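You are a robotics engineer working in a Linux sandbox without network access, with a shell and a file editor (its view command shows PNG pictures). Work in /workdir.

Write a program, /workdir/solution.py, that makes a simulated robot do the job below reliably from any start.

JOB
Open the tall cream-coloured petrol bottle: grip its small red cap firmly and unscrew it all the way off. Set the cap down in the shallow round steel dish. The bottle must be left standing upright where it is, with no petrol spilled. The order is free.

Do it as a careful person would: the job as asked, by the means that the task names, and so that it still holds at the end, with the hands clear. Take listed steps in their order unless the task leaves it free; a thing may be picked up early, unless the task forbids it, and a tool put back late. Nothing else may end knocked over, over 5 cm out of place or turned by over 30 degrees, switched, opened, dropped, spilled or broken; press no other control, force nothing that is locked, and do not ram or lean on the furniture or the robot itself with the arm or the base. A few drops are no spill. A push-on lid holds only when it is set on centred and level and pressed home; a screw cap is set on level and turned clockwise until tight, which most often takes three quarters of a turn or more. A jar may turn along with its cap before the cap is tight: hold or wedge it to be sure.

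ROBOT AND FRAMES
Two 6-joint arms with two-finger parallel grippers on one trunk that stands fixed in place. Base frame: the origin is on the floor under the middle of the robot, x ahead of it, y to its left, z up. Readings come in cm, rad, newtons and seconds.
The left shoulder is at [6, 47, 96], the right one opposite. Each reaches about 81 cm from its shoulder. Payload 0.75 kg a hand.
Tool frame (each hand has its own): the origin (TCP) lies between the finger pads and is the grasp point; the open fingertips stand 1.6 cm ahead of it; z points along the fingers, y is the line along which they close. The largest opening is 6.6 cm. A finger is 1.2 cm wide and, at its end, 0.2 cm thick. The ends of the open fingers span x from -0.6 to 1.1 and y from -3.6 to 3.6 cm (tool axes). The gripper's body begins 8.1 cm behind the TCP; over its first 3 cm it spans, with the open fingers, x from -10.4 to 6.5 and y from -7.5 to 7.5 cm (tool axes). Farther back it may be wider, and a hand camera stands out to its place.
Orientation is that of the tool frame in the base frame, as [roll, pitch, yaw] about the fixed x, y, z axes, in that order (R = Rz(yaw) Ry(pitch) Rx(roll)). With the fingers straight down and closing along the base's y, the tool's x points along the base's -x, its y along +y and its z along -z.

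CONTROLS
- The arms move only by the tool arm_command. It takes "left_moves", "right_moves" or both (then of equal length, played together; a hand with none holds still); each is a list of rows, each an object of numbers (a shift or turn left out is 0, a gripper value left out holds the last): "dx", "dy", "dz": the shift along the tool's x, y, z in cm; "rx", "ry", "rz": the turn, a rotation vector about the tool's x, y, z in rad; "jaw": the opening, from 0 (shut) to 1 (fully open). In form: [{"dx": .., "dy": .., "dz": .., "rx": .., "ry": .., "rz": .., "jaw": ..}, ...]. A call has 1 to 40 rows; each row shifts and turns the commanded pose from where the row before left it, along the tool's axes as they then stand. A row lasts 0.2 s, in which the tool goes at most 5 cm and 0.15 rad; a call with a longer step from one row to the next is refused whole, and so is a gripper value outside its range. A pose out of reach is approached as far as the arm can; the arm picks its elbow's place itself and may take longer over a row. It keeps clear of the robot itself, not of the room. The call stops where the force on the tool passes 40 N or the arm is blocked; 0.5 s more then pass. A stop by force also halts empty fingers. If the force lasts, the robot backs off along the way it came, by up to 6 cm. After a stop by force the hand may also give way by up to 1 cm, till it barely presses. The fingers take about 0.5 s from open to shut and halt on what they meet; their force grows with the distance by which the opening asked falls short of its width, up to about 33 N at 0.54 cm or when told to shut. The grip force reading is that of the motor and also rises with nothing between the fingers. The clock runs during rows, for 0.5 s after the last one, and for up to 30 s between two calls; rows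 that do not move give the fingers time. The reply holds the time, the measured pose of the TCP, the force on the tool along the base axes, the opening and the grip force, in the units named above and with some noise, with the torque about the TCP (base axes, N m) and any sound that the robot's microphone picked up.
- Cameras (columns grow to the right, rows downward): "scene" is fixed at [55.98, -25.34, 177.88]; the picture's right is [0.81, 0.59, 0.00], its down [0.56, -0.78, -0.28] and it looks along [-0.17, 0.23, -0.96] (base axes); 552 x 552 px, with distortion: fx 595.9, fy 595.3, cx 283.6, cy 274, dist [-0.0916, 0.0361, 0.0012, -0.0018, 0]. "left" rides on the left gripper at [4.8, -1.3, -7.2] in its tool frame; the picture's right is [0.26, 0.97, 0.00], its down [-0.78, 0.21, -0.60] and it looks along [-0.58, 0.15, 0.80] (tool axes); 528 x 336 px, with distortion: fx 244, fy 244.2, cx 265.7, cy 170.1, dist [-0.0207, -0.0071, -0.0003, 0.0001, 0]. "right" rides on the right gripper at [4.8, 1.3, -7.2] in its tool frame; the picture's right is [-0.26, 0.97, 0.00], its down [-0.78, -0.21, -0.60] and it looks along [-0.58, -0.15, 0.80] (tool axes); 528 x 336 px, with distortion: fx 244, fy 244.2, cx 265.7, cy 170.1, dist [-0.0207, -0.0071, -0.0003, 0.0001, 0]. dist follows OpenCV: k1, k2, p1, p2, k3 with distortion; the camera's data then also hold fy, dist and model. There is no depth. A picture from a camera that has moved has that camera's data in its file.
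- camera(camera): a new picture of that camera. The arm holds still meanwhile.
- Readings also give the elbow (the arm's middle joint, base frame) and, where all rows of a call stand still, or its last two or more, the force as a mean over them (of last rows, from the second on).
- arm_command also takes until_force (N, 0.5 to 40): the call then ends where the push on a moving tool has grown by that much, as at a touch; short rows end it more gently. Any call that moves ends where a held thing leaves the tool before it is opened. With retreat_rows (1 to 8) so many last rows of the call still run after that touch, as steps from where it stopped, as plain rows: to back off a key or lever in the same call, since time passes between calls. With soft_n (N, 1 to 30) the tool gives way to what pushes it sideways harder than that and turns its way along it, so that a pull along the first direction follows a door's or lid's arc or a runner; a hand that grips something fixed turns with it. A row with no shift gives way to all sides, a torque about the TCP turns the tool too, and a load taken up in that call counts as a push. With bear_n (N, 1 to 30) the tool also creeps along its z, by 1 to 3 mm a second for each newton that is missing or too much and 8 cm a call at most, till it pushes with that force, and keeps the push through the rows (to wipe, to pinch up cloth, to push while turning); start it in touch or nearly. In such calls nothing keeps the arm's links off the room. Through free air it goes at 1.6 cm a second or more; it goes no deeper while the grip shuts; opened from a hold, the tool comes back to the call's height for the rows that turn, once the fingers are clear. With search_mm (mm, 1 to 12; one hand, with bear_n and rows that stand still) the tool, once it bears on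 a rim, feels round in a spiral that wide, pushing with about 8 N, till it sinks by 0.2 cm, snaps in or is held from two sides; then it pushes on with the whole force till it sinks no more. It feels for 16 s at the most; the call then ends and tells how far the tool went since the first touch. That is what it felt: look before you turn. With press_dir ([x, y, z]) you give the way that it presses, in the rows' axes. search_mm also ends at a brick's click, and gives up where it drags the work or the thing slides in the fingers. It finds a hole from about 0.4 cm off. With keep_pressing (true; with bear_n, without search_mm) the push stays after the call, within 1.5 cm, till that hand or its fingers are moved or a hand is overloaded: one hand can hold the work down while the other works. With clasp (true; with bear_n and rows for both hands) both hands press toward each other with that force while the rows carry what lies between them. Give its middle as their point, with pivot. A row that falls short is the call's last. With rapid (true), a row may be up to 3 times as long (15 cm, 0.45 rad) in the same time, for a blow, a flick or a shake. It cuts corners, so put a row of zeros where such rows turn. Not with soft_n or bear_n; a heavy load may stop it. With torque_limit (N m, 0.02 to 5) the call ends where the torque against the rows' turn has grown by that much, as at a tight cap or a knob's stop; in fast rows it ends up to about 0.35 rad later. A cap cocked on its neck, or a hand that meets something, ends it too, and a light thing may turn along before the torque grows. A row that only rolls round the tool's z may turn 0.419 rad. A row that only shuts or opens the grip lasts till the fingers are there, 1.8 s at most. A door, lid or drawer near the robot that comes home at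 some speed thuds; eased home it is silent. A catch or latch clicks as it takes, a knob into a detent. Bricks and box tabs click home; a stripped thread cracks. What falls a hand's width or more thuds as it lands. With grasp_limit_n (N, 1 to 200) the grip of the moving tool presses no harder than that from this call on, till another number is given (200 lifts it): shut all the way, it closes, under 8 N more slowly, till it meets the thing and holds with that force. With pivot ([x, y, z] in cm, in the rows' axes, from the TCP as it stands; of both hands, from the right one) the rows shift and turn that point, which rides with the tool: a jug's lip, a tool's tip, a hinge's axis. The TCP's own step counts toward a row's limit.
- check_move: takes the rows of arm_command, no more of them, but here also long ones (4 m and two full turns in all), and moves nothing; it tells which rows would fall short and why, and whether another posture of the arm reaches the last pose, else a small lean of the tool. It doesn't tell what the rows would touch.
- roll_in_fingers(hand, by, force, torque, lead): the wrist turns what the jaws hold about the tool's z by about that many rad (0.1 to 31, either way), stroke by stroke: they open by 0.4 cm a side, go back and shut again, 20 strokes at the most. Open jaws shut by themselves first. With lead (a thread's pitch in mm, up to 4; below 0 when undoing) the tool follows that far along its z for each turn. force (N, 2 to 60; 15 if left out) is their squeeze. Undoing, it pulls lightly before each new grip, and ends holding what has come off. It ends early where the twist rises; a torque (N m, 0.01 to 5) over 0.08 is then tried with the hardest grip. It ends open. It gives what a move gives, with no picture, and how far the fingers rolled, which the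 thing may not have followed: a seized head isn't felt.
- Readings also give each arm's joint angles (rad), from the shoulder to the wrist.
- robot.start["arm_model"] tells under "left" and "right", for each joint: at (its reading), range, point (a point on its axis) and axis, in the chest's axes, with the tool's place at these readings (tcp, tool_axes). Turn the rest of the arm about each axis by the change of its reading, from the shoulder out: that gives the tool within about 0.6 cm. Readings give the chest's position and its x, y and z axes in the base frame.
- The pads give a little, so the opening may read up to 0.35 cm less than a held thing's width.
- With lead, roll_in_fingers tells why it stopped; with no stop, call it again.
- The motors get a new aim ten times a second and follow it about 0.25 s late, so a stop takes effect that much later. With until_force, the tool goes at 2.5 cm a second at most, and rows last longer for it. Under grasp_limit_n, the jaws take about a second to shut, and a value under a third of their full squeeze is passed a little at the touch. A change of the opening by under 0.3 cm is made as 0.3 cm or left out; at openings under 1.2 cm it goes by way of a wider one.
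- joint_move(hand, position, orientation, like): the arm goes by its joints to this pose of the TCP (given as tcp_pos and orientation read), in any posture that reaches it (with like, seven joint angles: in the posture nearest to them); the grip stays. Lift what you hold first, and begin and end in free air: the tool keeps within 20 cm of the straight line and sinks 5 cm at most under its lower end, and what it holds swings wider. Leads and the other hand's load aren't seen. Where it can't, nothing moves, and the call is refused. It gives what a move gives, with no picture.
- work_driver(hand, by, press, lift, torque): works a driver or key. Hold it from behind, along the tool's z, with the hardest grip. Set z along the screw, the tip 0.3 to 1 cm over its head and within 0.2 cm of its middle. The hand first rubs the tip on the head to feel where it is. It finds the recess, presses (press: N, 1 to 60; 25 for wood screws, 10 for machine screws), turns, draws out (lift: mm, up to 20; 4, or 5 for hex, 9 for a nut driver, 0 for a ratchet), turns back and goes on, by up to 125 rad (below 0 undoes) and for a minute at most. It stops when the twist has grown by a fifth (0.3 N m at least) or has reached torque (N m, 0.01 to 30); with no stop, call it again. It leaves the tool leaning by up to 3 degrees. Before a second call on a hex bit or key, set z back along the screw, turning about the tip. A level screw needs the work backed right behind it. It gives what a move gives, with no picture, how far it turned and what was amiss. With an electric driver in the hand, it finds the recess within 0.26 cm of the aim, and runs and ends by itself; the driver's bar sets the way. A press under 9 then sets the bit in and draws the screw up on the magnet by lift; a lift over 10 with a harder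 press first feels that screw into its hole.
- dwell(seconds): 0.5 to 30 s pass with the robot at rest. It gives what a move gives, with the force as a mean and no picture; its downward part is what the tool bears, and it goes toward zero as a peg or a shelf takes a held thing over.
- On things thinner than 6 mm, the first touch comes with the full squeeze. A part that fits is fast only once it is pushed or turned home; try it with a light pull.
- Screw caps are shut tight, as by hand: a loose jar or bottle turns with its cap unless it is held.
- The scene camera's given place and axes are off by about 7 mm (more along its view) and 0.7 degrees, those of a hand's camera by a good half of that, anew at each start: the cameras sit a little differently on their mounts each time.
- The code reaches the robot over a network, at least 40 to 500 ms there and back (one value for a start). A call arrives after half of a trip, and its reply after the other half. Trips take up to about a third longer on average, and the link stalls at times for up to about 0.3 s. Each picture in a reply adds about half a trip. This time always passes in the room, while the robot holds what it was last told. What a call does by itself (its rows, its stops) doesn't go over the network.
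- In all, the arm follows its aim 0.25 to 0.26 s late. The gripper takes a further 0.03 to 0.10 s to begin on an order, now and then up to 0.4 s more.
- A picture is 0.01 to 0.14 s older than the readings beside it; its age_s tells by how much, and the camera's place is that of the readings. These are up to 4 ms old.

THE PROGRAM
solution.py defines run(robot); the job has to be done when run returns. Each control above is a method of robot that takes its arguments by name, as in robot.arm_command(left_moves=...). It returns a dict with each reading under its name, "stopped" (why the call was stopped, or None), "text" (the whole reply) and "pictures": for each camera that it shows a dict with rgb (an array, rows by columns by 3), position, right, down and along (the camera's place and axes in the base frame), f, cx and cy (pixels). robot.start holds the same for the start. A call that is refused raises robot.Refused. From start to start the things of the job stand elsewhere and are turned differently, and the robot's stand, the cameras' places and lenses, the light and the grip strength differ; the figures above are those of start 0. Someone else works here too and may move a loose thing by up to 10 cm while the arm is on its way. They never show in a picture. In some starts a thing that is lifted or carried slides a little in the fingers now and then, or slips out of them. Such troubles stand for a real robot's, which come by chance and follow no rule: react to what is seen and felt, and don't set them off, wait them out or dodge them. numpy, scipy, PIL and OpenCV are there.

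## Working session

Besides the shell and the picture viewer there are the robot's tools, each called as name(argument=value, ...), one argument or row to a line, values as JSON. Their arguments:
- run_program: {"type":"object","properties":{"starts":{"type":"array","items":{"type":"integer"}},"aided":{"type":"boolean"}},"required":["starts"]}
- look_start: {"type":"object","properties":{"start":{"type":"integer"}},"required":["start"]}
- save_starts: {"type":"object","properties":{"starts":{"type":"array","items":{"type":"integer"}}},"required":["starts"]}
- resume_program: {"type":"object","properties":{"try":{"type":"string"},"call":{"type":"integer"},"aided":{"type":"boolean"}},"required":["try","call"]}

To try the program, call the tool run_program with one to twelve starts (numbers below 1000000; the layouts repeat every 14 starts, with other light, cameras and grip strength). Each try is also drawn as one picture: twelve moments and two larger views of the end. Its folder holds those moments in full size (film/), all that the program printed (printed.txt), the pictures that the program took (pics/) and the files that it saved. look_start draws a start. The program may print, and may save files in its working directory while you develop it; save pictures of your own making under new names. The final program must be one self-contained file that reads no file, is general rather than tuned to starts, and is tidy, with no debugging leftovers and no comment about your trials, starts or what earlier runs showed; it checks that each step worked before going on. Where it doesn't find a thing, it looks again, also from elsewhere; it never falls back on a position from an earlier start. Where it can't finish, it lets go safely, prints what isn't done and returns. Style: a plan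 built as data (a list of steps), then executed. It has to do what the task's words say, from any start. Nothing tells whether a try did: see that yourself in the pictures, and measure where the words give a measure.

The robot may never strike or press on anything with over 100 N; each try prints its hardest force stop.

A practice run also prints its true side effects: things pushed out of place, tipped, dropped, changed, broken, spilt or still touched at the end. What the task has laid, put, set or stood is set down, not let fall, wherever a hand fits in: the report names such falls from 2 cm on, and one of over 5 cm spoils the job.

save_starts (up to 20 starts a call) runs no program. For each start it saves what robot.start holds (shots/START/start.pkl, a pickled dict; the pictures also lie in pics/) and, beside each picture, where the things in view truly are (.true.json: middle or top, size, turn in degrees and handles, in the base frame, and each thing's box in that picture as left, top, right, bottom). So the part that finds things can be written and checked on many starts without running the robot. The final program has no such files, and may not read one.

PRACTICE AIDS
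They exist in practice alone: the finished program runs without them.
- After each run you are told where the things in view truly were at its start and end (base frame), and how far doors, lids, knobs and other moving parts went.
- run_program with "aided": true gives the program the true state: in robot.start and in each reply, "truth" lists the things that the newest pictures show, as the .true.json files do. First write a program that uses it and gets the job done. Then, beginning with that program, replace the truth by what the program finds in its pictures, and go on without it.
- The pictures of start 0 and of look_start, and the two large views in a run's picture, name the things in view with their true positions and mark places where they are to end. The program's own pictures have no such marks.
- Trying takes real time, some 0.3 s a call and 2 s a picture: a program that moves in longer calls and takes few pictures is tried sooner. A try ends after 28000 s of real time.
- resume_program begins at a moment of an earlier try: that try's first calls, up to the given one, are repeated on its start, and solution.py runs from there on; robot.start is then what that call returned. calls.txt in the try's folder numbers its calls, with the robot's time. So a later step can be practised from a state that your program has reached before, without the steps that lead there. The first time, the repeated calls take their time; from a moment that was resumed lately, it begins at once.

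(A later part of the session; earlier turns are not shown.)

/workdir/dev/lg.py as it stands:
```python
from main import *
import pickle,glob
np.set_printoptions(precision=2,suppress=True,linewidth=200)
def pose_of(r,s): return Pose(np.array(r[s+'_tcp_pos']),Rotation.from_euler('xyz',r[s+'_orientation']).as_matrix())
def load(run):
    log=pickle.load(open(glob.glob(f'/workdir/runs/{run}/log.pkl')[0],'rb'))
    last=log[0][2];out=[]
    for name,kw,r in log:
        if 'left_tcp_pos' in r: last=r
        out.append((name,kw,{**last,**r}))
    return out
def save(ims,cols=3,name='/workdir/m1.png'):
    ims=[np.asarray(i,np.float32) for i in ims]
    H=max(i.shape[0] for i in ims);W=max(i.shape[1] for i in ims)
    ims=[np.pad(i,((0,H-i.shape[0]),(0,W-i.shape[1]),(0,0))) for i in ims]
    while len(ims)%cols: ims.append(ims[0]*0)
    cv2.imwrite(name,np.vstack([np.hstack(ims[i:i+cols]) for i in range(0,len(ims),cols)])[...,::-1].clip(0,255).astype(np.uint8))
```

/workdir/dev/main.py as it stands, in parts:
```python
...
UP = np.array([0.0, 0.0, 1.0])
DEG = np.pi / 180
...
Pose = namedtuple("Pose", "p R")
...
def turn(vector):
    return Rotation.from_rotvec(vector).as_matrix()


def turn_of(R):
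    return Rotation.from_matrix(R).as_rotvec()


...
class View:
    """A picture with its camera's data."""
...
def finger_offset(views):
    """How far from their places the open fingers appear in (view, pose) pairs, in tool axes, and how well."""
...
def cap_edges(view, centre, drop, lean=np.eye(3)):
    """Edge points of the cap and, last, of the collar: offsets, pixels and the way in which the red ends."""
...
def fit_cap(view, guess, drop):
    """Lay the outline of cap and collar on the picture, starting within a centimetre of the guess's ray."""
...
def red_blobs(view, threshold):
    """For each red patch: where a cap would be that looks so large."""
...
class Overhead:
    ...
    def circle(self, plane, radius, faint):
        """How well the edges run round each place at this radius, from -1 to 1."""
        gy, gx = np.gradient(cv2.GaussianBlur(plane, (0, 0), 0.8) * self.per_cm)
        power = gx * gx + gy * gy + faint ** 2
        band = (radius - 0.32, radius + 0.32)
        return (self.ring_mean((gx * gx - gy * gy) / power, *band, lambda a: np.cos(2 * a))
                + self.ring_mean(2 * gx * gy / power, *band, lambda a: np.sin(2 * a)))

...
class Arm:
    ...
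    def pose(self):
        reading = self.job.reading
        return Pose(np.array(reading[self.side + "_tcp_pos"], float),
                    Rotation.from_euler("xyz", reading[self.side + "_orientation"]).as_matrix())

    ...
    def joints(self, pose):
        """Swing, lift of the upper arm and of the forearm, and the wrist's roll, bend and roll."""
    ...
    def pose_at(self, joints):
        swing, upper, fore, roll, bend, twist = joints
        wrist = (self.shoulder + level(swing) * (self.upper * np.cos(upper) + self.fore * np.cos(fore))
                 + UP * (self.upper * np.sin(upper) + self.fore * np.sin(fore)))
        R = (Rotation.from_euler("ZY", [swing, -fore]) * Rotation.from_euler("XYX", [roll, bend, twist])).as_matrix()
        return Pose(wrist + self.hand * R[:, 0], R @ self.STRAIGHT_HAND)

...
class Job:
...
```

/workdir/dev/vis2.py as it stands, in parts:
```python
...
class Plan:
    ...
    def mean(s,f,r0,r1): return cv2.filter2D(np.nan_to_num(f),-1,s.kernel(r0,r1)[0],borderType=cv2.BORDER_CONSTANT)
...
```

View /workdir/m1.png

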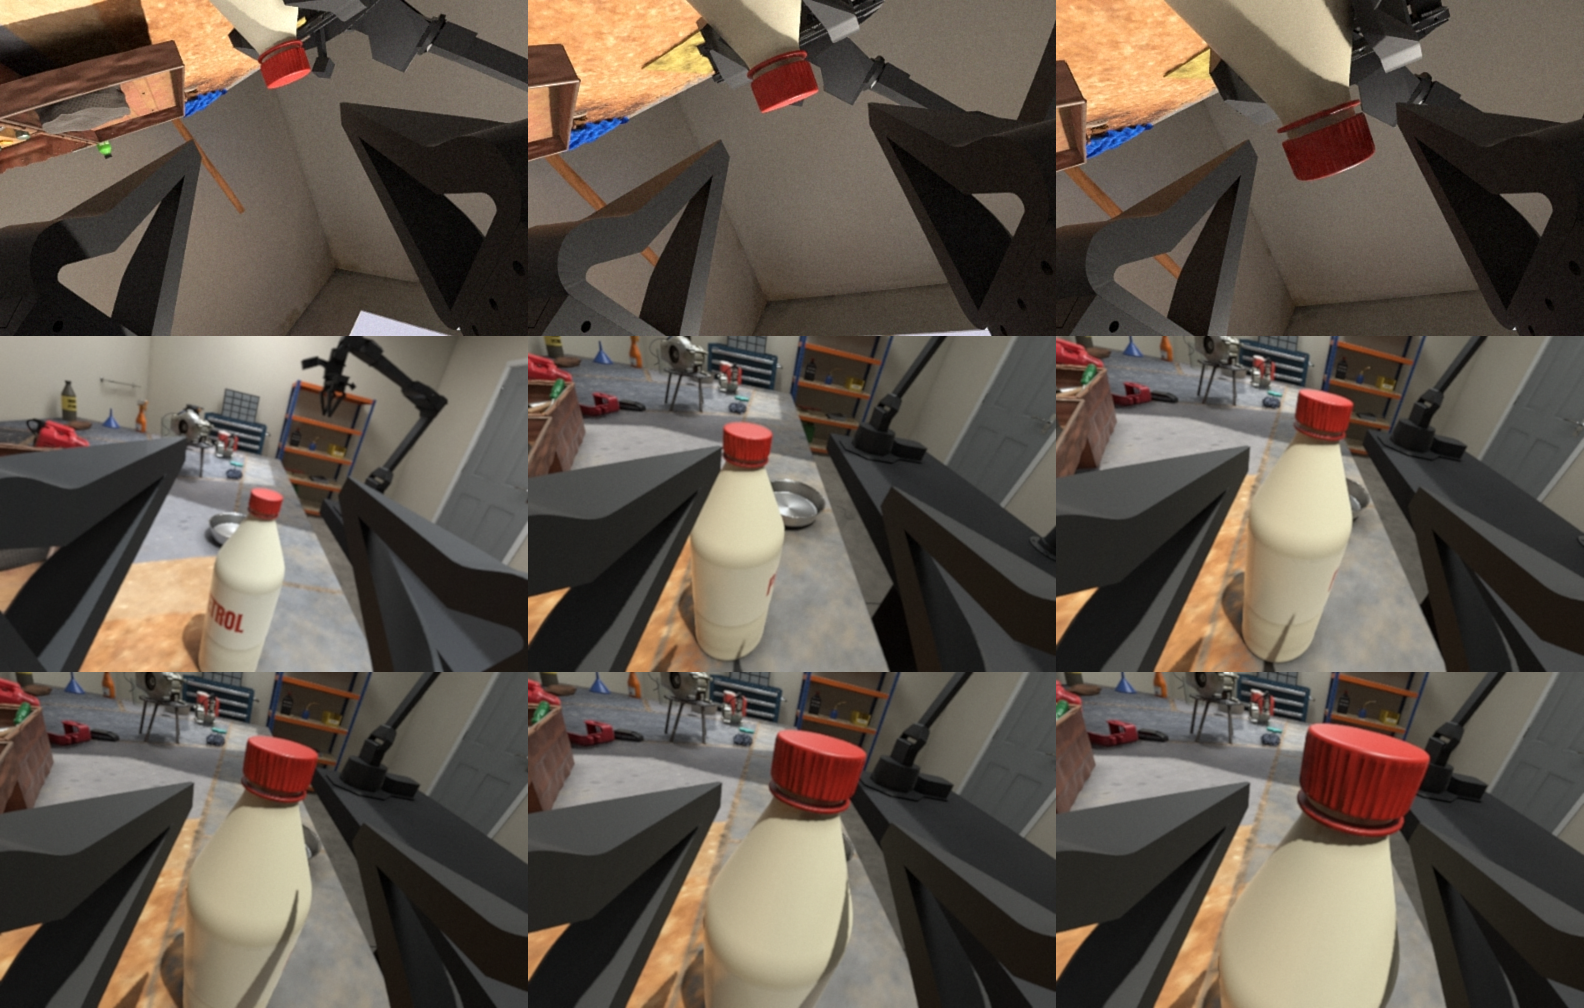

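```bash
cd /workdir/dev && cat > t12.py <<'E'
from lg import *
ims=[]
for run,n,side,g in (('008_start5',26,'right',[45.48,13.32,101.4]),('008_start7',7,'left',[49.2,9.8,102.3]),('008_start11',17,'left',[47.13,17.28,104.4]),('008_start11',14,'left',[47.13,17.28,104.4])):
    log=load(run);r=log[n][2];v=View(r['pictures'][side]);p=pose_of(r,side)
    k=2 if side=='left' else 4
    off,sc=finger_offset([(View(log[i][2]['pictures'][side]),pose_of(log[i][2],side)) for i in(0,k)]);v.pos=v.pos-p.R@off
    print(run,off,sc)
    seeds=[s for th in (.25,.15,.35) for s in red_blobs(v,th)]
    best=None
    for s in seeds+[np.array(g)]:
        if norm(s-g)<12:
            f=fit_cap(v,s,1.2);print('  ',s,f.centre,np.array(f[1:]))
            if best is None or f.strength>best.strength:best=f
    px=cap_edges(v,best.centre,best.drop)[1];c=px.mean(0).astype(int);h=int(np.ptp(px,axis=0).max()*.75)
    for src in (v.rgb,np.dstack([v.red*500]*3)):
        im=np.pad(src,((100,100),(100,100),(0,0)))[c[1]-h+100:c[1]+h+100,c[0]-h+100:c[0]+h+100];S=380/(2*h);im=cv2.resize(im,(380,380),interpolation=cv2.INTER_CUBIC).copy()
        for q in px: cv2.circle(im,tuple(((q-c+h+.5)*S-.5).round().astype(int)),1,(0,255,0),-1)
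        ims.append(im)
save(ims,4)
E
python3 t12.py
```

```text
008_start5 [-0.5   0.07  0.93] 0.8550686240196228
   [ 45.39  13.56 101.7 ] [ 45.37  13.32 101.55] [1.21 0.94 3.5 ]
   [ 45.32  13.23 101.66] [ 45.37  13.32 101.55] [1.21 0.96 3.51]
   [ 45.48  13.32 101.4 ] [ 45.36  13.32 101.56] [1.21 0.94 3.57]
008_start7 [ 0.02 -0.04  0.05] 0.7399922609329224
   [46.59  7.85 97.92] [46.45  6.69 97.66] [1.32 0.68 5.12]
   [ 49.2   9.8 102.3] [ 49.17  14.74 104.66] [1.55 0.12 0.34]
008_start11 [ 0.06  0.39 -0.64] 0.6396881937980652
   [ 46.91  17.27 104.06] [ 47.11  17.36 104.41] [1.34 0.49 4.17]
   [ 47.22  18.22 104.19] [ 47.08  17.24 104.17] [1.16 0.5  4.2 ]
   [ 45.92  15.25 103.56] [ 47.08  17.02 104.1 ] [1.18 0.54 4.22]
   [ 47.13  17.28 104.4 ] [ 47.08  16.86 104.05] [1.2  0.51 4.18]
008_start11 [ 0.06  0.39 -0.64] 0.6396881937980652
   [ 46.88  16.82 104.16] [ 47.13  17.32 104.42] [1.18 0.61 4.67]
   [ 47.21  18.3  104.45] [ 47.12  17.15 104.36] [1.18 0.59 4.78]
   [ 45.9   14.01 103.56] [ 47.13  17.32 104.42] [1.18 0.61 4.69]
   [ 47.13  17.28 104.4 ] [ 47.13  17.29 104.41] [1.18 0.61 4.69]
```

View /workdir/m1.png

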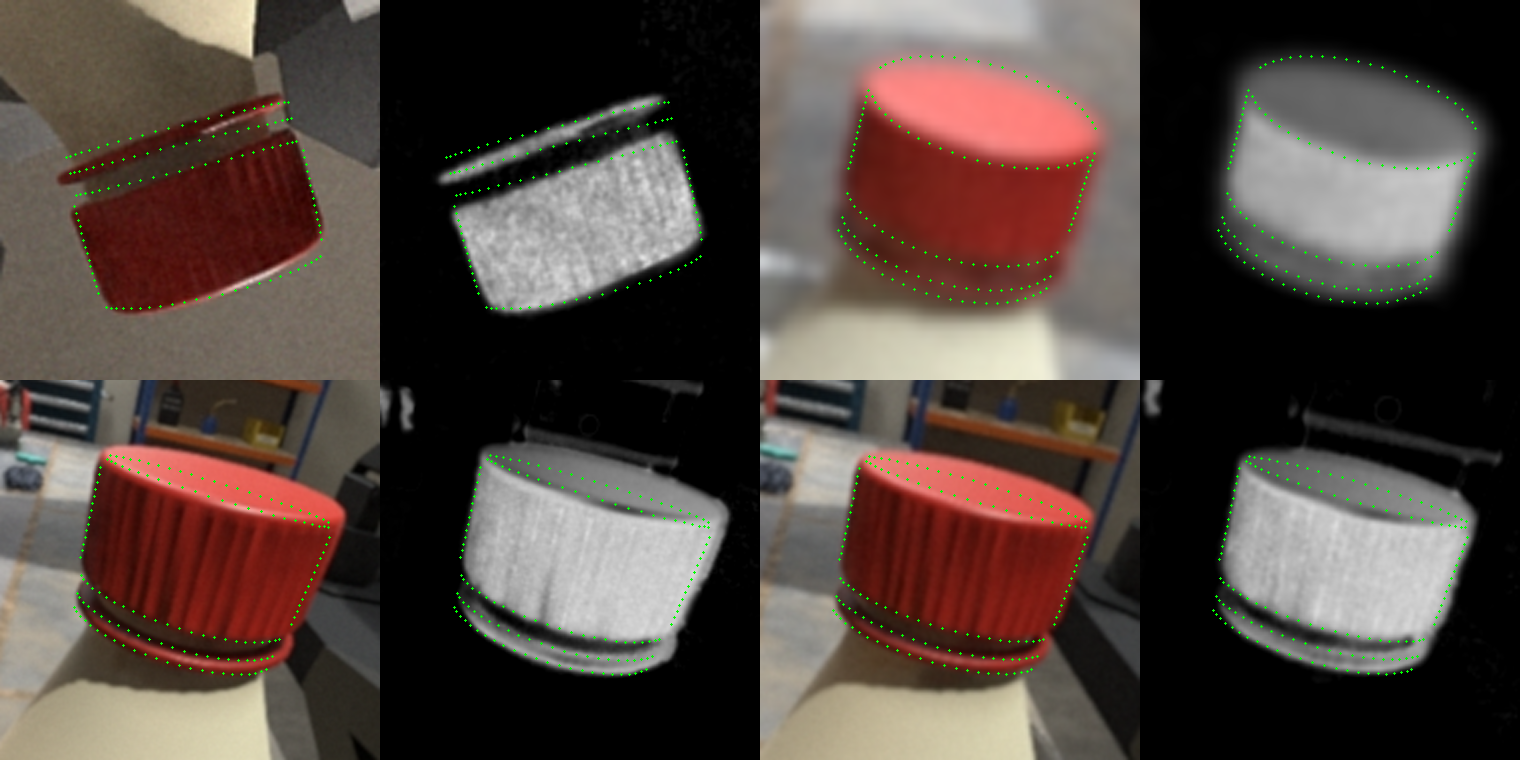

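```bash
cd /workdir/dev && cat > t13.py <<'E'
from lg import *
import sys
class R: pass
def jac(a,q):
    p0=a.pose_at(q);J=[]
    for i in range(6):
        d=np.zeros(6);d[i]=1e-4
        if i==1:d[2]=1e-4   # shoulder lift carries the forearm
        p=a.pose_at(q+d);J.append(np.r_[(p.p-p0.p)/100,turn_of(p.R@p0.R.T)]/1e-4)
    return np.array(J)
for run,lo,hi in (('008_start6',21,33),('008_start12',27,52),('008_start2',160,187),('008_start1',55,70)):
    log=load(run);r=R();r.start=log[0][2];j=Job(r);a=j.right
    print(run,a.upper,a.fore,a.hand,a.lowest_lift/DEG)
    for n,(name,kw,rep) in enumerate(log):
        if 'right_moves' not in kw: continue
        aim=a.aim
        for row in kw['right_moves']:
            aim=Pose(aim.p+aim.R@[row['dx'],row['dy'],row['dz']],aim.R@turn([row['rx'],row['ry'],row['rz']]))
        j.reading=rep;a.aim=a.pose if rep['stopped'] else aim
        if not lo<=n<hi: continue
        q=a.joints(a.pose);qa=a.joints(aim);F=np.array(rep['right_force']);T=np.array(rep['right_wrist_torque'])
        Fl=turn(-q[0]*UP)@F
        dq=(qa-q)/DEG;dq[2]-=dq[1]
        print(n,len(kw['right_moves']),'q',np.round(q/DEG),'elb %.0f'%((q[1]-q[2])/DEG),'F',Fl.round(0),'tau',(jac(a,q)@np.r_[F,T]).round(1),'dq',dq.round(1),'lag',(turn(-q[0]*UP)@(aim.p-a.pose.p)).round(1),rep['right_finger_gap'],'STOP' if rep['stopped'] else '')
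E
python3 t13.py
```

```text
008_start6 30.587907741458878 29.998973315765326 19.98205444892992 8.779062240304272
21 28 q [ 56.  64. -11.   1.  19.  -0.] elb 75 F [-18.   1.  -4.] tau [ 0.4 -0.9 -5.2 -0.   3.  -0. ] dq [ 0.2 -0.6  0.5 -0.6 -0.5  0.3] lag [ 0.3  0.1 -0. ] 6.59 
23 15 q [ 42.  41.  -6.  61.  50. -75.] elb 47 F [-26.   2.  -4.] tau [ 4.2 -0.4 -4.6 -0.9  4.1 -0.1] dq [-0.  -0.4  0.4  0.3 -0.2 -0.5] lag [ 0.2 -0.  -0.1] 6.59 
25 6 q [ 46.  33.  -3.  59.  49. -70.] elb 36 F [-30.  -2.  -3.] tau [ 2.7 -0.3 -4.5 -0.6  5.   0.1] dq [ 0.1 -0.5  0.4  0.1 -0.6 -0.3] lag [ 0.3 -0.  -0.2] 6.59 
26 2 q [ 46.  32.  -3.  58.  49. -69.] elb 35 F [-30.   0.  -4.] tau [ 3.9 -0.9 -4.7 -0.6  4.8  0. ] dq [ 0.1 -0.4  0.5 -0.1 -0.3 -0.2] lag [ 0.2  0.  -0.2] 6.59 
28 16 q [ 67.  32.  -3. -58.  48.  70.] elb 35 F [-29.  -1.  -4.] tau [-4.1 -0.6 -4.4  0.7  4.4  0.1] dq [ 0.1 -0.5  0.5 -0.3  0.2  0.1] lag [ 0.1  0.1 -0.1] 6.59 
30 3 q [ 67.  32.  -2. -58.  49.  69.] elb 35 F [-23.  -0.   0.] tau [-3.2  1.4 -2.4  0.2  3.7  0.1] dq [-0.  -0.3  0.1 -0.3 -0.3  0.2] lag [ 0.1 -0.  -0.1] 3.11 
31 25 q [ 46.  32.  -3.  58.  48. -69.] elb 35 F [-26.   1.   0.] tau [ 3.4  2.  -2.4 -0.3  3.7 -0. ] dq [-0.  -0.1  0.3  0.5 -0.  -0.6] lag [0.1 0.1 0.2] 3.11 
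32 6 q [ 46.  31.  -1.  55.  50. -67.] elb 32 F [19. -1.  4.] tau [-2.8  1.5  3.4  0.4 -3.  -0. ] dq [ 0.   1.2  0.6  0.5 -0.3  0.6] lag [0.  0.1 2. ] 3.07 STOP
008_start12 30.580784816613193 29.99873497332846 19.973046838176696 8.76922994518684
27 11 q [ 63.  30.   0. -45.  38.  52.] elb 29 F [-31.  -2.  -3.] tau [-3.8 -0.2 -4.   0.2  4.1  0.1] dq [ 0.1 -0.7  1.1 -0.1  0.2 -0. ] lag [ 0.2  0.1 -0.1] 6.59 
29 2 q [ 63.  28.   1. -45.  39.  52.] elb 27 F [-33.  -1.  -4.] tau [-3.7 -0.8 -4.4  0.1  4.4 -0. ] dq [ 0.  -0.6  0.9  0.3 -0.  -0.5] lag [ 0.2  0.  -0.1] 6.59 
31 3 q [ 63.  28.   1. -45.  39.  52.] elb 27 F [13.  1.  6.] tau [ 1.5  3.   3.3 -0.3 -1.9  0. ] dq [-0.  -0.3  0.4  0.3 -0.1 -0.4] lag [ 0.1  0.  -0.1] 3.13 
32 17 q [ 49.  29.   0.  45.  38. -52.] elb 29 F [-30.   2.  -2.] tau [ 4.1  0.7 -3.2 -0.   3.8 -0.1] dq [-0.2 -0.5  0.7  0.5  0.3 -0.4] lag [ 0.1 -0.1 -0.1] 3.13 
33 6 q [ 49.  28.   3.  41.  41. -48.] elb 25 F [-37.   2. -10.] tau [ 4.6 -4.5 -7.  -0.4  5.6 -0. ] dq [-0.2  0.7  0.8  0.9 -0.3 -0.1] lag [ 0.1 -0.1  1.7] 3.13 
35 4 q [ 49.  28.   1.  45.  38. -51.] elb 27 F [28. -2.  8.] tau [-3.6  3.7  5.5  0.4 -4.1 -0. ] dq [-0.1  0.7 -1.4  0.7 -0.4 -1.3] lag [-0.2 -0.1 -0.1] 3.13 
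36 3 q [ 49.  28.   1.  45.  38. -51.] elb 27 F [11. -0.  3.] tau [-0.9  1.   1.8  0.1 -1.3 -0.1] dq [-0.1  0.6 -1.3  0.3 -0.4 -1. ] lag [-0.2 -0.1 -0.1] 5.64 
38 11 q [ 63.  29.   0. -46.  38.  53.] elb 29 F [-33.  -1.  -4.] tau [-3.7 -0.3 -4.2  0.1  4.3 -0.1] dq [ 0.  -0.6  0.9  0.4  0.2 -0.5] lag [ 0.2  0.  -0.2] 5.64 
40 3 q [ 63.  29.   0. -46.  38.  53.] elb 29 F [-15.  -2.  -0.] tau [-2.4  0.9 -1.3 -0.   2.   0. ] dq [-0.1 -0.6  1.   0.5  0.3 -0.8] lag [ 0.2 -0.1 -0.1] 3.16 
41 17 q [ 50.  29.   1.  44.  38. -51.] elb 28 F [-32.   2.   1.] tau [ 3.6  2.7 -2.2  0.1  3.7 -0.1] dq [-0.1 -0.6  0.8  0.8  0.3 -0.7] lag [ 0.1  0.  -0.1] 3.16 
42 6 q [ 49.  28.   3.  41.  41. -48.] elb 25 F [-31.   1.  -8.] tau [ 3.4 -2.9 -5.3 -0.3  4.5  0. ] dq [-0.1  0.4  1.5  0.5  0.3  0.3] lag [ 0.1 -0.   1.7] 3.16 
44 4 q [ 49.  29.   1.  45.  38. -51.] elb 27 F [28. -2. 10.] tau [-4.   4.9  6.4  0.4 -4.3 -0.1] dq [-0.  -0.  -0.1  0.1  0.3 -0.3] lag [-0.1  0.  -0.1] 3.16 
45 3 q [ 49.  29.   1.  45.  38. -51.] elb 28 F [7. 0. 3.] tau [-0.1  1.3  1.7  0.2 -0.9 -0.1] dq [-0.1 -0.2  0.2 -0.3  0.4  0.1] lag [-0.  -0.  -0.2] 5.56 
47 11 q [ 63.  30.  -0. -46.  38.  53.] elb 30 F [-32.  -2.  -4.] tau [-3.9 -0.2 -4.1  0.1  4.2 -0.1] dq [-0.1 -0.9  1.3  0.4 -0.  -0.6] lag [ 0.3 -0.  -0.2] 5.56 
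49 3 q [ 63.  30.   0. -47.  38.  53.] elb 29 F [-5. -0.  2.] tau [-0.4  2.   0.6 -0.2  0.4 -0. ] dq [-0.2 -0.6  0.8  0.8 -0.2 -1.1] lag [ 0.2 -0.1 -0.2] 3.19 
50 17 q [ 49.  30.   0.  45.  37. -52.] elb 29 F [-21.   1.  -0.] tau [ 1.9  1.2 -1.9 -0.1  2.4 -0.1] dq [-0.  -1.2  1.9 -0.3  0.9  0.3] lag [ 0.2  0.1 -0.2] 3.19 
51 6 q [ 49.  28.   2.  42.  40. -49.] elb 26 F [20. -1.  5.] tau [-2.5  1.7  3.3  0.  -2.7 -0.1] dq [-0.  -0.2  2.6 -0.6  1.   1.3] lag [0.1 0.1 1.6] 3.19 STOP
008_start2 30.582388722923525 30.000529995318416 19.97057335180941 -7.343866998944259
161 4 q [ 71.  27.  -0. -34.  27.  37.] elb 27 F [-8. -1. -6.] tau [-1.1 -3.7 -3.2  0.1  1.4 -0.1] dq [ 0.2  3.5 -2.  -1.8 -0.8  2.4] lag [-0.6  0.2  3.3] 5.55 
163 4 q [ 71.  27.   3. -32.  30.  34.] elb 24 F [-11.  -1.  -6.] tau [-1.3 -3.5 -3.3  0.1  1.7 -0. ] dq [ 0.1  3.4 -2.1 -1.4 -1.   1.9] lag [-0.6  0.1  3.1] 5.55 
165 3 q [ 71.  27.   3. -32.  30.  34.] elb 24 F [-15.  -3.  -1.] tau [-2.6  0.8 -1.  -0.3  1.3 -0. ] dq [ 0.2  3.4 -2.1 -1.4 -1.2  1.8] lag [-0.5  0.2  3.1] 3.15 
166 11 q [ 62.  27.   1.  36.  26. -41.] elb 26 F [-27.   3.   3.] tau [ 3.4  4.9  0.1  0.   1.8 -0.3] dq [ 0.   1.1 -2.6  2.2 -1.1 -1.2] lag [-0.3  0.1 -0.2] 3.15 
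167 6 q [ 62.  26.   3.  33.  30. -37.] elb 23 F [-35.   2.   0.] tau [ 3.6  3.5 -1.3  0.2  2.9 -0.2] dq [ 0.1  2.3 -2.6  1.3 -1.8  0.2] lag [-0.3  0.   1.5] 3.15 
169 4 q [ 62.  26.   2.  37.  27. -41.] elb 25 F [19. -3. 10.] tau [-3.1  5.4  5.3 -0.  -2.9 -0.3] dq [ 0.2  2.1 -4.4  1.8 -1.9 -1.1] lag [-0.5  0.1 -0.2] 3.12 
170 3 q [ 62.  26.   2.  37.  27. -41.] elb 25 F [ 9. -2.  2.] tau [-2.   0.6  1.2  0.  -0.9  0.1] dq [ 0.2  2.  -4.2  1.9 -1.8 -1.1] lag [-0.5  0.1 -0.3] 5.64 
172 7 q [ 71.  27.  -0. -35.  26.  38.] elb 27 F [-27.  -3.  -0.] tau [-3.5  1.8 -1.9 -0.1  2.5  0.1] dq [ 0.3  1.7 -2.1 -2.6 -1.1  3.1] lag [-0.3  0.2  0.9] 5.64 
174 4 q [ 71.  27.  -1. -36.  26.  38.] elb 27 F [18.  1. -0.] tau [ 1.5 -1.2  1.4  0.1 -1.9  0. ] dq [ 0.3  3.2 -2.6 -1.9 -0.7  2.5] lag [-0.6  0.2  2.3] 5.64 
176 4 q [ 71.  27.  -1. -34.  28.  36.] elb 27 F [15.  0. -5.] tau [ 0.9 -4.7 -1.2  0.3 -0.8  0. ] dq [ 0.2  4.3 -2.3 -1.9 -0.8  2.4] lag [-0.7  0.2  4.1] 5.64 
178 5 q [ 71.  27.   4. -30.  31.  32.] elb 22 F [-7. -0. -7.] tau [-0.6 -4.5 -3.5  0.3  1.4 -0. ] dq [ 0.1  4.2 -3.  -1.7 -1.4  2.2] lag [-0.8  0.   3.5] 5.64 
180 3 q [ 71.  27.   2. -31.  30.  33.] elb 24 F [35.  4.  0.] tau [ 4.4 -2.6  2.2  0.5 -3.3  0.1] dq [-0.1  4.3 -2.7 -1.8 -1.3  2.4] lag [-0.8 -0.2  3.9] 5.64 
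181 3 q [ 71.  27.   2. -31.  30.  33.] elb 25 F [16.  1.  0.] tau [ 1.4 -0.9  1.2 -0.  -1.7 -0.1] dq [ 0.   4.2 -2.4 -2.  -1.   2.6] lag [-0.8 -0.1  4. ] 3.09 
182 11 q [ 62.  27.   0.  37.  27. -40.] elb 26 F [-28.   2.   1.] tau [ 2.8  3.3 -1.   0.2  2.1 -0.1] dq [ 0.   1.5 -2.4  1.8 -1.3 -1.6] lag [-0.3 -0.   0.4] 3.09 
183 6 q [ 62.  26.   4.  33.  30. -35.] elb 22 F [-34.   2.  -4.] tau [ 3.4 -0.1 -3.5  0.1  3.5  0. ] dq [ 0.1  2.4 -3.   1.6 -2.  -1.4] lag [-0.3  0.   1.4] 3.09 
185 6 q [ 62.  26.   1.  43.  25. -45.] elb 26 F [24. -5.  1.] tau [-4.5 -1.9  1.2 -0.4 -2.1 -0.1] dq [ 0.2  4.3 -3.5  3.3 -2.1 -2.8] lag [-0.8  0.2  3.5] 3.09 
186 10 q [ 62.  37.  -8.  63.  20. -66.] elb 45 F [-21.   1.   1.] tau [ 1.6  2.8 -1.3  0.   1.4  0.1] dq [ -2.5  13.7 -18.1  20.2  -0.9 -21.2] lag [-5.1 -2.5  3.8] 3.09 STOP
008_start1 30.584306433201977 30.000001666666623 19.971492182608685 8.778775542307452
55 25 q [ 36.  57. -11.  52.  48. -72.] elb 68 F [-21.   1.  -1.] tau [ 2.8  1.5 -3.7 -0.6  3.  -0.1] dq [-0.1  0.  -0.7  0.5 -0.7 -0.3] lag [ 0.  -0.1 -0.3] 3.18 
56 6 q [ 36.  56. -10.  50.  50. -70.] elb 66 F [-24.   3. -11.] tau [ 4.  -4.  -8.1 -1.3  4.2 -0.1] dq [-0.2  1.3 -0.2  0.9 -0.8  0.6] lag [ 0.  -0.2  1.5] 3.18 
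58 4 q [ 36.  56. -11.  53.  49. -72.] elb 67 F [14. -2. 10.] tau [-2.6  4.   5.8  1.1 -2.4  0. ] dq [ 0.1  0.7 -1.6 -0.  -1.2 -0.5] lag [-0.3 -0.1 -0.4] 3.18 
59 3 q [ 36.  56. -11.  52.  48. -72.] elb 67 F [ 6. -1.  4.] tau [-1.2  1.3  2.2  0.5 -0.9  0. ] dq [ 0.1  0.7 -1.5  0.8 -1.  -0.7] lag [-0.3  0.1 -0.1] 5.56 
61 16 q [ 59.  58. -15. -55.  45.  74.] elb 73 F [-19.  -2.  -2.] tau [-3.   0.3 -4.2  0.7  2.8  0.1] dq [ 0.2 -0.2 -0.  -0.4  0.   1. ] lag [ 0.1  0.1 -0.2] 5.56 
63 3 q [ 59.  58. -15. -55.  45.  75.] elb 73 F [-8.  1.  2.] tau [-0.6  1.5 -1.1  0.2  1.6 -0. ] dq [ 0.1 -0.2  0.  -0.3  0.2  0.9] lag [ 0.  -0.  -0.2] 3.18 
64 25 q [ 36.  57. -11.  52.  48. -72.] elb 68 F [-19.   2.  -4.] tau [ 3.1 -0.4 -4.5 -0.8  3.  -0.1] dq [-0.1 -0.1 -0.6  0.6 -0.5 -0.6] lag [ 0.  -0.1 -0.4] 3.18 
65 6 q [ 36.  57.  -9.  50.  50. -69.] elb 66 F [-16.   1.  -6.] tau [ 2.  -1.9 -4.8 -0.9  2.6  0. ] dq [-0.1  0.6 -0.3  0.3 -0.4 -0.2] lag [-0.1 -0.1  0.5] 3.18 
67 6 q [ 35.  57.  -9.  57.  50. -74.] elb 66 F [22. -0.  2.] tau [-2.8 -1.3  3.9  0.6 -3.3 -0. ] dq [ 0.   2.4 -1.8  1.1 -1.2 -1. ] lag [-0.6 -0.   1.4] 3.18 
68 10 q [ 27.  67. -12.  62.  55. -83.] elb 79 F [19.  1.  1.] tau [-2.5 -1.4  3.8  0.7 -3.6 -0. ] dq [-0.   2.2 -1.4  0.6 -0.5 -0.3] lag [-0.7 -0.   1.2] 3.18 
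69 16 q [ 31.  73. -29.   1.  42.  -1.] elb 102 F [16. -1.  0.] tau [-0.4  0.2  4.9 -0.  -2.6  0.1] dq [ 0.4  1.6 -1.2 -0.5 -0.5  1.1] lag [-0.4  0.2  0.5] 3.18 
```

```bash
cd /workdir/dev && cat > t14.py <<'E'
from lg import *
import sys
class R: pass
run,lo,hi=sys.argv[1],int(sys.argv[2]),int(sys.argv[3])
log=load(run);r=R();r.start=log[0][2];j=Job(r);a=j.right
print(r.start['arm_model']['right']['at'],r.start['arm_model']['right']['range'])
for n,(name,kw,rep) in enumerate(log):
    if 'right_moves' not in kw: continue
    aim=a.aim
    for row in kw['right_moves']:
        aim=Pose(aim.p+aim.R@[row['dx'],row['dy'],row['dz']],aim.R@turn([row['rx'],row['ry'],row['rz']]))
    j.reading=rep;a.aim=a.pose if rep['stopped'] else aim
    if not lo<=n<hi: continue
    print(n,len(kw['right_moves']),'aim',aim.p,'lag',aim.p-a.pose.p,'rot',turn_of(aim.R@a.pose.R.T)/DEG,'q',np.round(a.joints(aim)/DEG),np.array(rep['right_joint angles']),norm(rep['right_force']).round(),rep['right_finger_gap'])
print(log[hi-1][2]['text'])
E
python3 t14.py 008_start2 15 75
```

```text
[-0.00052, -0.3365, 0.0, 1.58563, -0.00087, 1.90049, -0.00401] [[-3.05433, 3.05433], [-1.81514, 1.22173], [0.0, 0.0], [0.03491, 3.10669], [-3.05433, 3.05433], [-1.8326, 2.19911], [-3.05433, 3.05433]]
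21 32 aim [ 32.65  13.22 106.16] lag [-0.05  0.24  0.92] rot [1.31 0.04 0.06] q [ 66.  54. -15.  -0.   5.   0.] [ 1.15  0.44  0.    1.41 -0.07  0.1   0.06] 14.0 6.6
23 12 aim [ 34.54  17.28 105.24] lag [0.13 0.05 0.81] rot [ 1.26  0.27 -0.04] q [ 61.  42.  -9.  54.  20. -59.] [ 1.08  0.64  0.    1.1   0.92  0.35 -1.01] 18.0 6.6
25 7 aim [ 36.01  21.79 103.08] lag [-0.17  0.1   0.87] rot [1.22 0.38 0.12] q [ 62.  28.  -1.  40.  25. -43.] [ 1.09  0.89  0.    0.72  0.67  0.44 -0.74] 28.0 6.6
26 2 aim [ 35.83  21.89 103.95] lag [-0.23  0.11  0.96] rot [1.27 0.35 0.06] q [ 63.  28.   0.  37.  26. -40.] [ 1.09  0.89  0.    0.69  0.63  0.46 -0.69] 28.0 6.6
28 2 aim [ 35.61  21.96 104.05] lag [-0.26  0.07  0.92] rot [1.28 0.37 0.12] q [ 63.  29.   0.  37.  26. -39.] [ 1.09  0.89  0.    0.69  0.61  0.46 -0.68] 27.0 6.6
30 7 aim [ 35.82  21.85 103.11] lag [-0.16  0.12  0.91] rot [ 1.13  0.07 -0.12] q [ 70.  29.  -2. -38.  24.  41.] [ 1.23  0.88  0.    0.74 -0.67  0.42  0.71] 27.0 6.6
32 4 aim [ 35.04  22.15 104.11] lag [-0.2   0.14  0.95] rot [ 1.06 -0.05 -0.1 ] q [ 71.  29.   0. -37.  26.  40.] [ 1.24  0.88  0.    0.7  -0.65  0.45  0.69] 28.0 6.6
34 3 aim [ 35.04  22.15 104.11] lag [-0.17  0.09  0.89] rot [1.03 0.11 0.23] q [ 71.  29.   0. -37.  26.  40.] [ 1.24  0.88  0.    0.7  -0.66  0.46  0.7 ] 29.0 3.18
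35 11 aim [ 35.84  21.84 103.11] lag [-0.01  0.03  0.  ] rot [0.3  1.18 0.24] q [ 63.  29.  -1.  39.  25. -43.] [ 1.09  0.87  0.    0.73  0.67  0.42 -0.74] 24.0 3.18
36 6 aim [ 35.84  21.84 104.91] lag [-0.02 -0.01  1.77] rot [ 2.06  0.59 -0.12] q [ 63.  29.   2.  35.  27. -38.] [ 1.09  0.89  0.    0.67  0.59  0.48 -0.66] 33.0 3.18
38 4 aim [ 35.84  21.84 103.11] lag [-0.16 -0.15  0.01] rot [0.14 0.88 0.01] q [ 63.  29.  -1.  39.  25. -43.] [ 1.09  0.89  0.    0.7   0.67  0.43 -0.73] 20.0 3.18
39 3 aim [ 35.84  21.84 103.11] lag [-0.17 -0.05  0.58] rot [0.81 0.7  0.08] q [ 63.  29.  -1.  39.  25. -43.] [ 1.09  0.89  0.    0.71  0.66  0.43 -0.73] 8.0 5.58
41 7 aim [ 35.25  22.06 103.23] lag [-0.11  0.03  0.99] rot [1.13 0.06 0.11] q [ 71.  29.  -1. -39.  25.  42.] [ 1.24  0.88  0.    0.72 -0.69  0.43  0.73] 27.0 5.58
43 3 aim [ 35.08  22.03 104.19] lag [-0.14 -0.    1.66] rot [ 1.36 -0.11  0.22] q [ 71.  29.   0. -37.  26.  40.] [ 1.24  0.88  0.    0.71 -0.67  0.45  0.71] 17.0 5.58
45 3 aim [ 35.1   22.02 104.91] lag [-0.13  0.    1.7 ] rot [ 1.47 -0.16  0.1 ] q [ 71.  29.   2. -36.  27.  38.] [ 1.24  0.88  0.    0.69 -0.64  0.47  0.68] 23.0 5.58
47 3 aim [ 35.1   22.02 104.91] lag [-0.13  0.02  1.58] rot [ 1.84 -0.12  0.29] q [ 71.  29.   2. -36.  27.  38.] [ 1.24  0.89  0.    0.68 -0.62  0.48  0.66] 28.0 3.18
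48 11 aim [ 35.84  21.82 103.1 ] lag [-0.02 -0.01 -0.1 ] rot [ 0.34  1.53 -0.17] q [ 63.  29.  -1.  40.  24. -43.] [ 1.09  0.87  0.    0.72  0.67  0.42 -0.75] 25.0 3.15
49 6 aim [ 35.84  21.82 104.9 ] lag [-0.03 -0.07  1.66] rot [ 1.88  0.96 -0.41] q [ 63.  29.   2.  35.  27. -38.] [ 1.09  0.89  0.    0.67  0.59  0.48 -0.67] 22.0 3.18
51 4 aim [ 35.84  21.82 103.1 ] lag [-0.16 -0.14 -0.11] rot [-0.12  1.12  0.04] q [ 63.  29.  -1.  40.  24. -43.] [ 1.09  0.88  0.    0.71  0.68  0.42 -0.75] 22.0 3.18
52 3 aim [ 35.84  21.82 103.1 ] lag [-0.12 -0.12 -0.09] rot [-0.01  1.08 -0.02] q [ 63.  29.  -1.  40.  24. -43.] [ 1.09  0.88  0.    0.71  0.68  0.43 -0.75] 9.0 5.58
54 7 aim [ 35.3   22.02 103.27] lag [-0.23 -0.01  0.98] rot [ 1.2   0.17 -0.09] q [ 71.  29.  -1. -39.  24.  42.] [ 1.24  0.89  0.    0.72 -0.67  0.43  0.71] 24.0 5.58
56 4 aim [ 34.99  21.99 104.24] lag [-0.26 -0.09  1.69] rot [ 1.53  0.15 -0.06] q [ 71.  29.   0. -38.  26.  41.] [ 1.24  0.89  0.    0.71 -0.66  0.45  0.7 ] 9.0 5.58
58 3 aim [ 34.99  21.95 104.97] lag [-0.23 -0.12  1.68] rot [ 1.62  0.07 -0.  ] q [ 71.  30.   1. -36.  27.  39.] [ 1.24  0.89  0.    0.68 -0.63  0.47  0.66] 23.0 5.58
60 3 aim [ 34.99  21.95 104.97] lag [-0.25 -0.1   1.63] rot [1.57 0.   0.07] q [ 71.  30.   1. -36.  27.  39.] [ 1.24  0.89  0.    0.68 -0.63  0.47  0.66] 20.0 3.18
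61 11 aim [ 35.88  21.82 103.12] lag [ 0.02 -0.06 -0.09] rot [ 0.33  1.41 -0.2 ] q [ 62.  29.  -1.  40.  25. -43.] [ 1.09  0.88  0.    0.72  0.67  0.43 -0.75] 23.0 3.15
62 6 aim [ 35.88  21.82 104.92] lag [-0.03 -0.13  1.66] rot [ 1.98  0.8  -0.61] q [ 62.  29.   2.  35.  27. -38.] [ 1.09  0.9   0.    0.65  0.59  0.49 -0.67] 21.0 3.15
64 4 aim [ 35.88  21.82 103.12] lag [-0.17 -0.23 -0.09] rot [ 0.03  0.98 -0.29] q [ 62.  29.  -1.  40.  25. -43.] [ 1.09  0.89  0.    0.68  0.67  0.44 -0.73] 21.0 3.15
65 3 aim [ 35.88  21.82 103.12] lag [-0.06 -0.2   0.32] rot [ 0.36  0.45 -0.38] q [ 62.  29.  -1.  40.  25. -43.] [ 1.09  0.89  0.    0.69  0.67  0.44 -0.74] 6.0 5.64
67 7 aim [ 35.29  22.02 103.28] lag [-0.15 -0.09  0.91] rot [ 0.92  0.16 -0.11] q [ 71.  29.  -1. -39.  25.  42.] [ 1.24  0.89  0.    0.72 -0.68  0.43  0.72] 27.0 5.64
69 3 aim [ 35.07  21.94 104.19] lag [-0.27 -0.15  1.74] rot [ 1.43 -0.   -0.03] q [ 71.  29.  -0. -38.  26.  41.] [ 1.24  0.89  0.    0.71 -0.66  0.45  0.7 ] 22.0 5.64
71 3 aim [ 35.    21.93 105.04] lag [-0.21 -0.16  1.92] rot [ 1.57  0.   -0.04] q [ 71.  30.   1. -36.  27.  39.] [ 1.24  0.89  0.    0.68 -0.63  0.47  0.67] 21.0 5.64
73 3 aim [ 35.    21.93 105.04] lag [-0.27 -0.11  1.72] rot [ 1.71 -0.31  0.1 ] q [ 71.  30.   1. -36.  27.  39.] [ 1.24  0.89  0.    0.68 -0.61  0.48  0.65] 15.0 3.15
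74 11 aim [ 35.86  21.83 103.17] lag [ 0.   -0.06 -0.  ] rot [ 0.32  1.37 -0.31] q [ 62.  29.  -1.  39.  25. -42.] [ 1.09  0.88  0.    0.71  0.67  0.43 -0.75] 25.0 3.12
clock: 99.0
left_tcp_pos: [36.56, 21.86, 98.67]
left_orientation: [-0.07, -1.423, 1.642]
left_force: [2.2, 1.0, 4.6]
left_wrist_torque: [-0.37, -0.1, -0.13]
left_finger_gap: 4.8
left_grip_force: 30.8
left_joint angles: [0.175, 0.367, 0.0, 2.262, 1.796, 1.616, 0.492]
left_elbow: [22.12, 44.21, 121.89]
right_tcp_pos: [35.86, 21.89, 103.17]
right_orientation: [-3.07, 1.22, -1.693]
right_force: [-13.4, -21.3, 2.3]
right_wrist_torque: [0.07, -0.4, -0.26]
right_finger_gap: 3.12
right_grip_force: 33.1
right_joint angles: [1.093, 0.878, 0.0, 0.712, 0.67, 0.429, -0.749]
right_elbow: [18.39, -23.09, 110.6]
right joints allow a turn about the tool's z of: [3.665, -2.269]
chest position: [-0.03, 0.0, 96.0]
chest axes: [[1.0, 0.0, 0.0001], [0.0, 1.0, 0.0001], [-0.0001, -0.0001, 1.0]]
```

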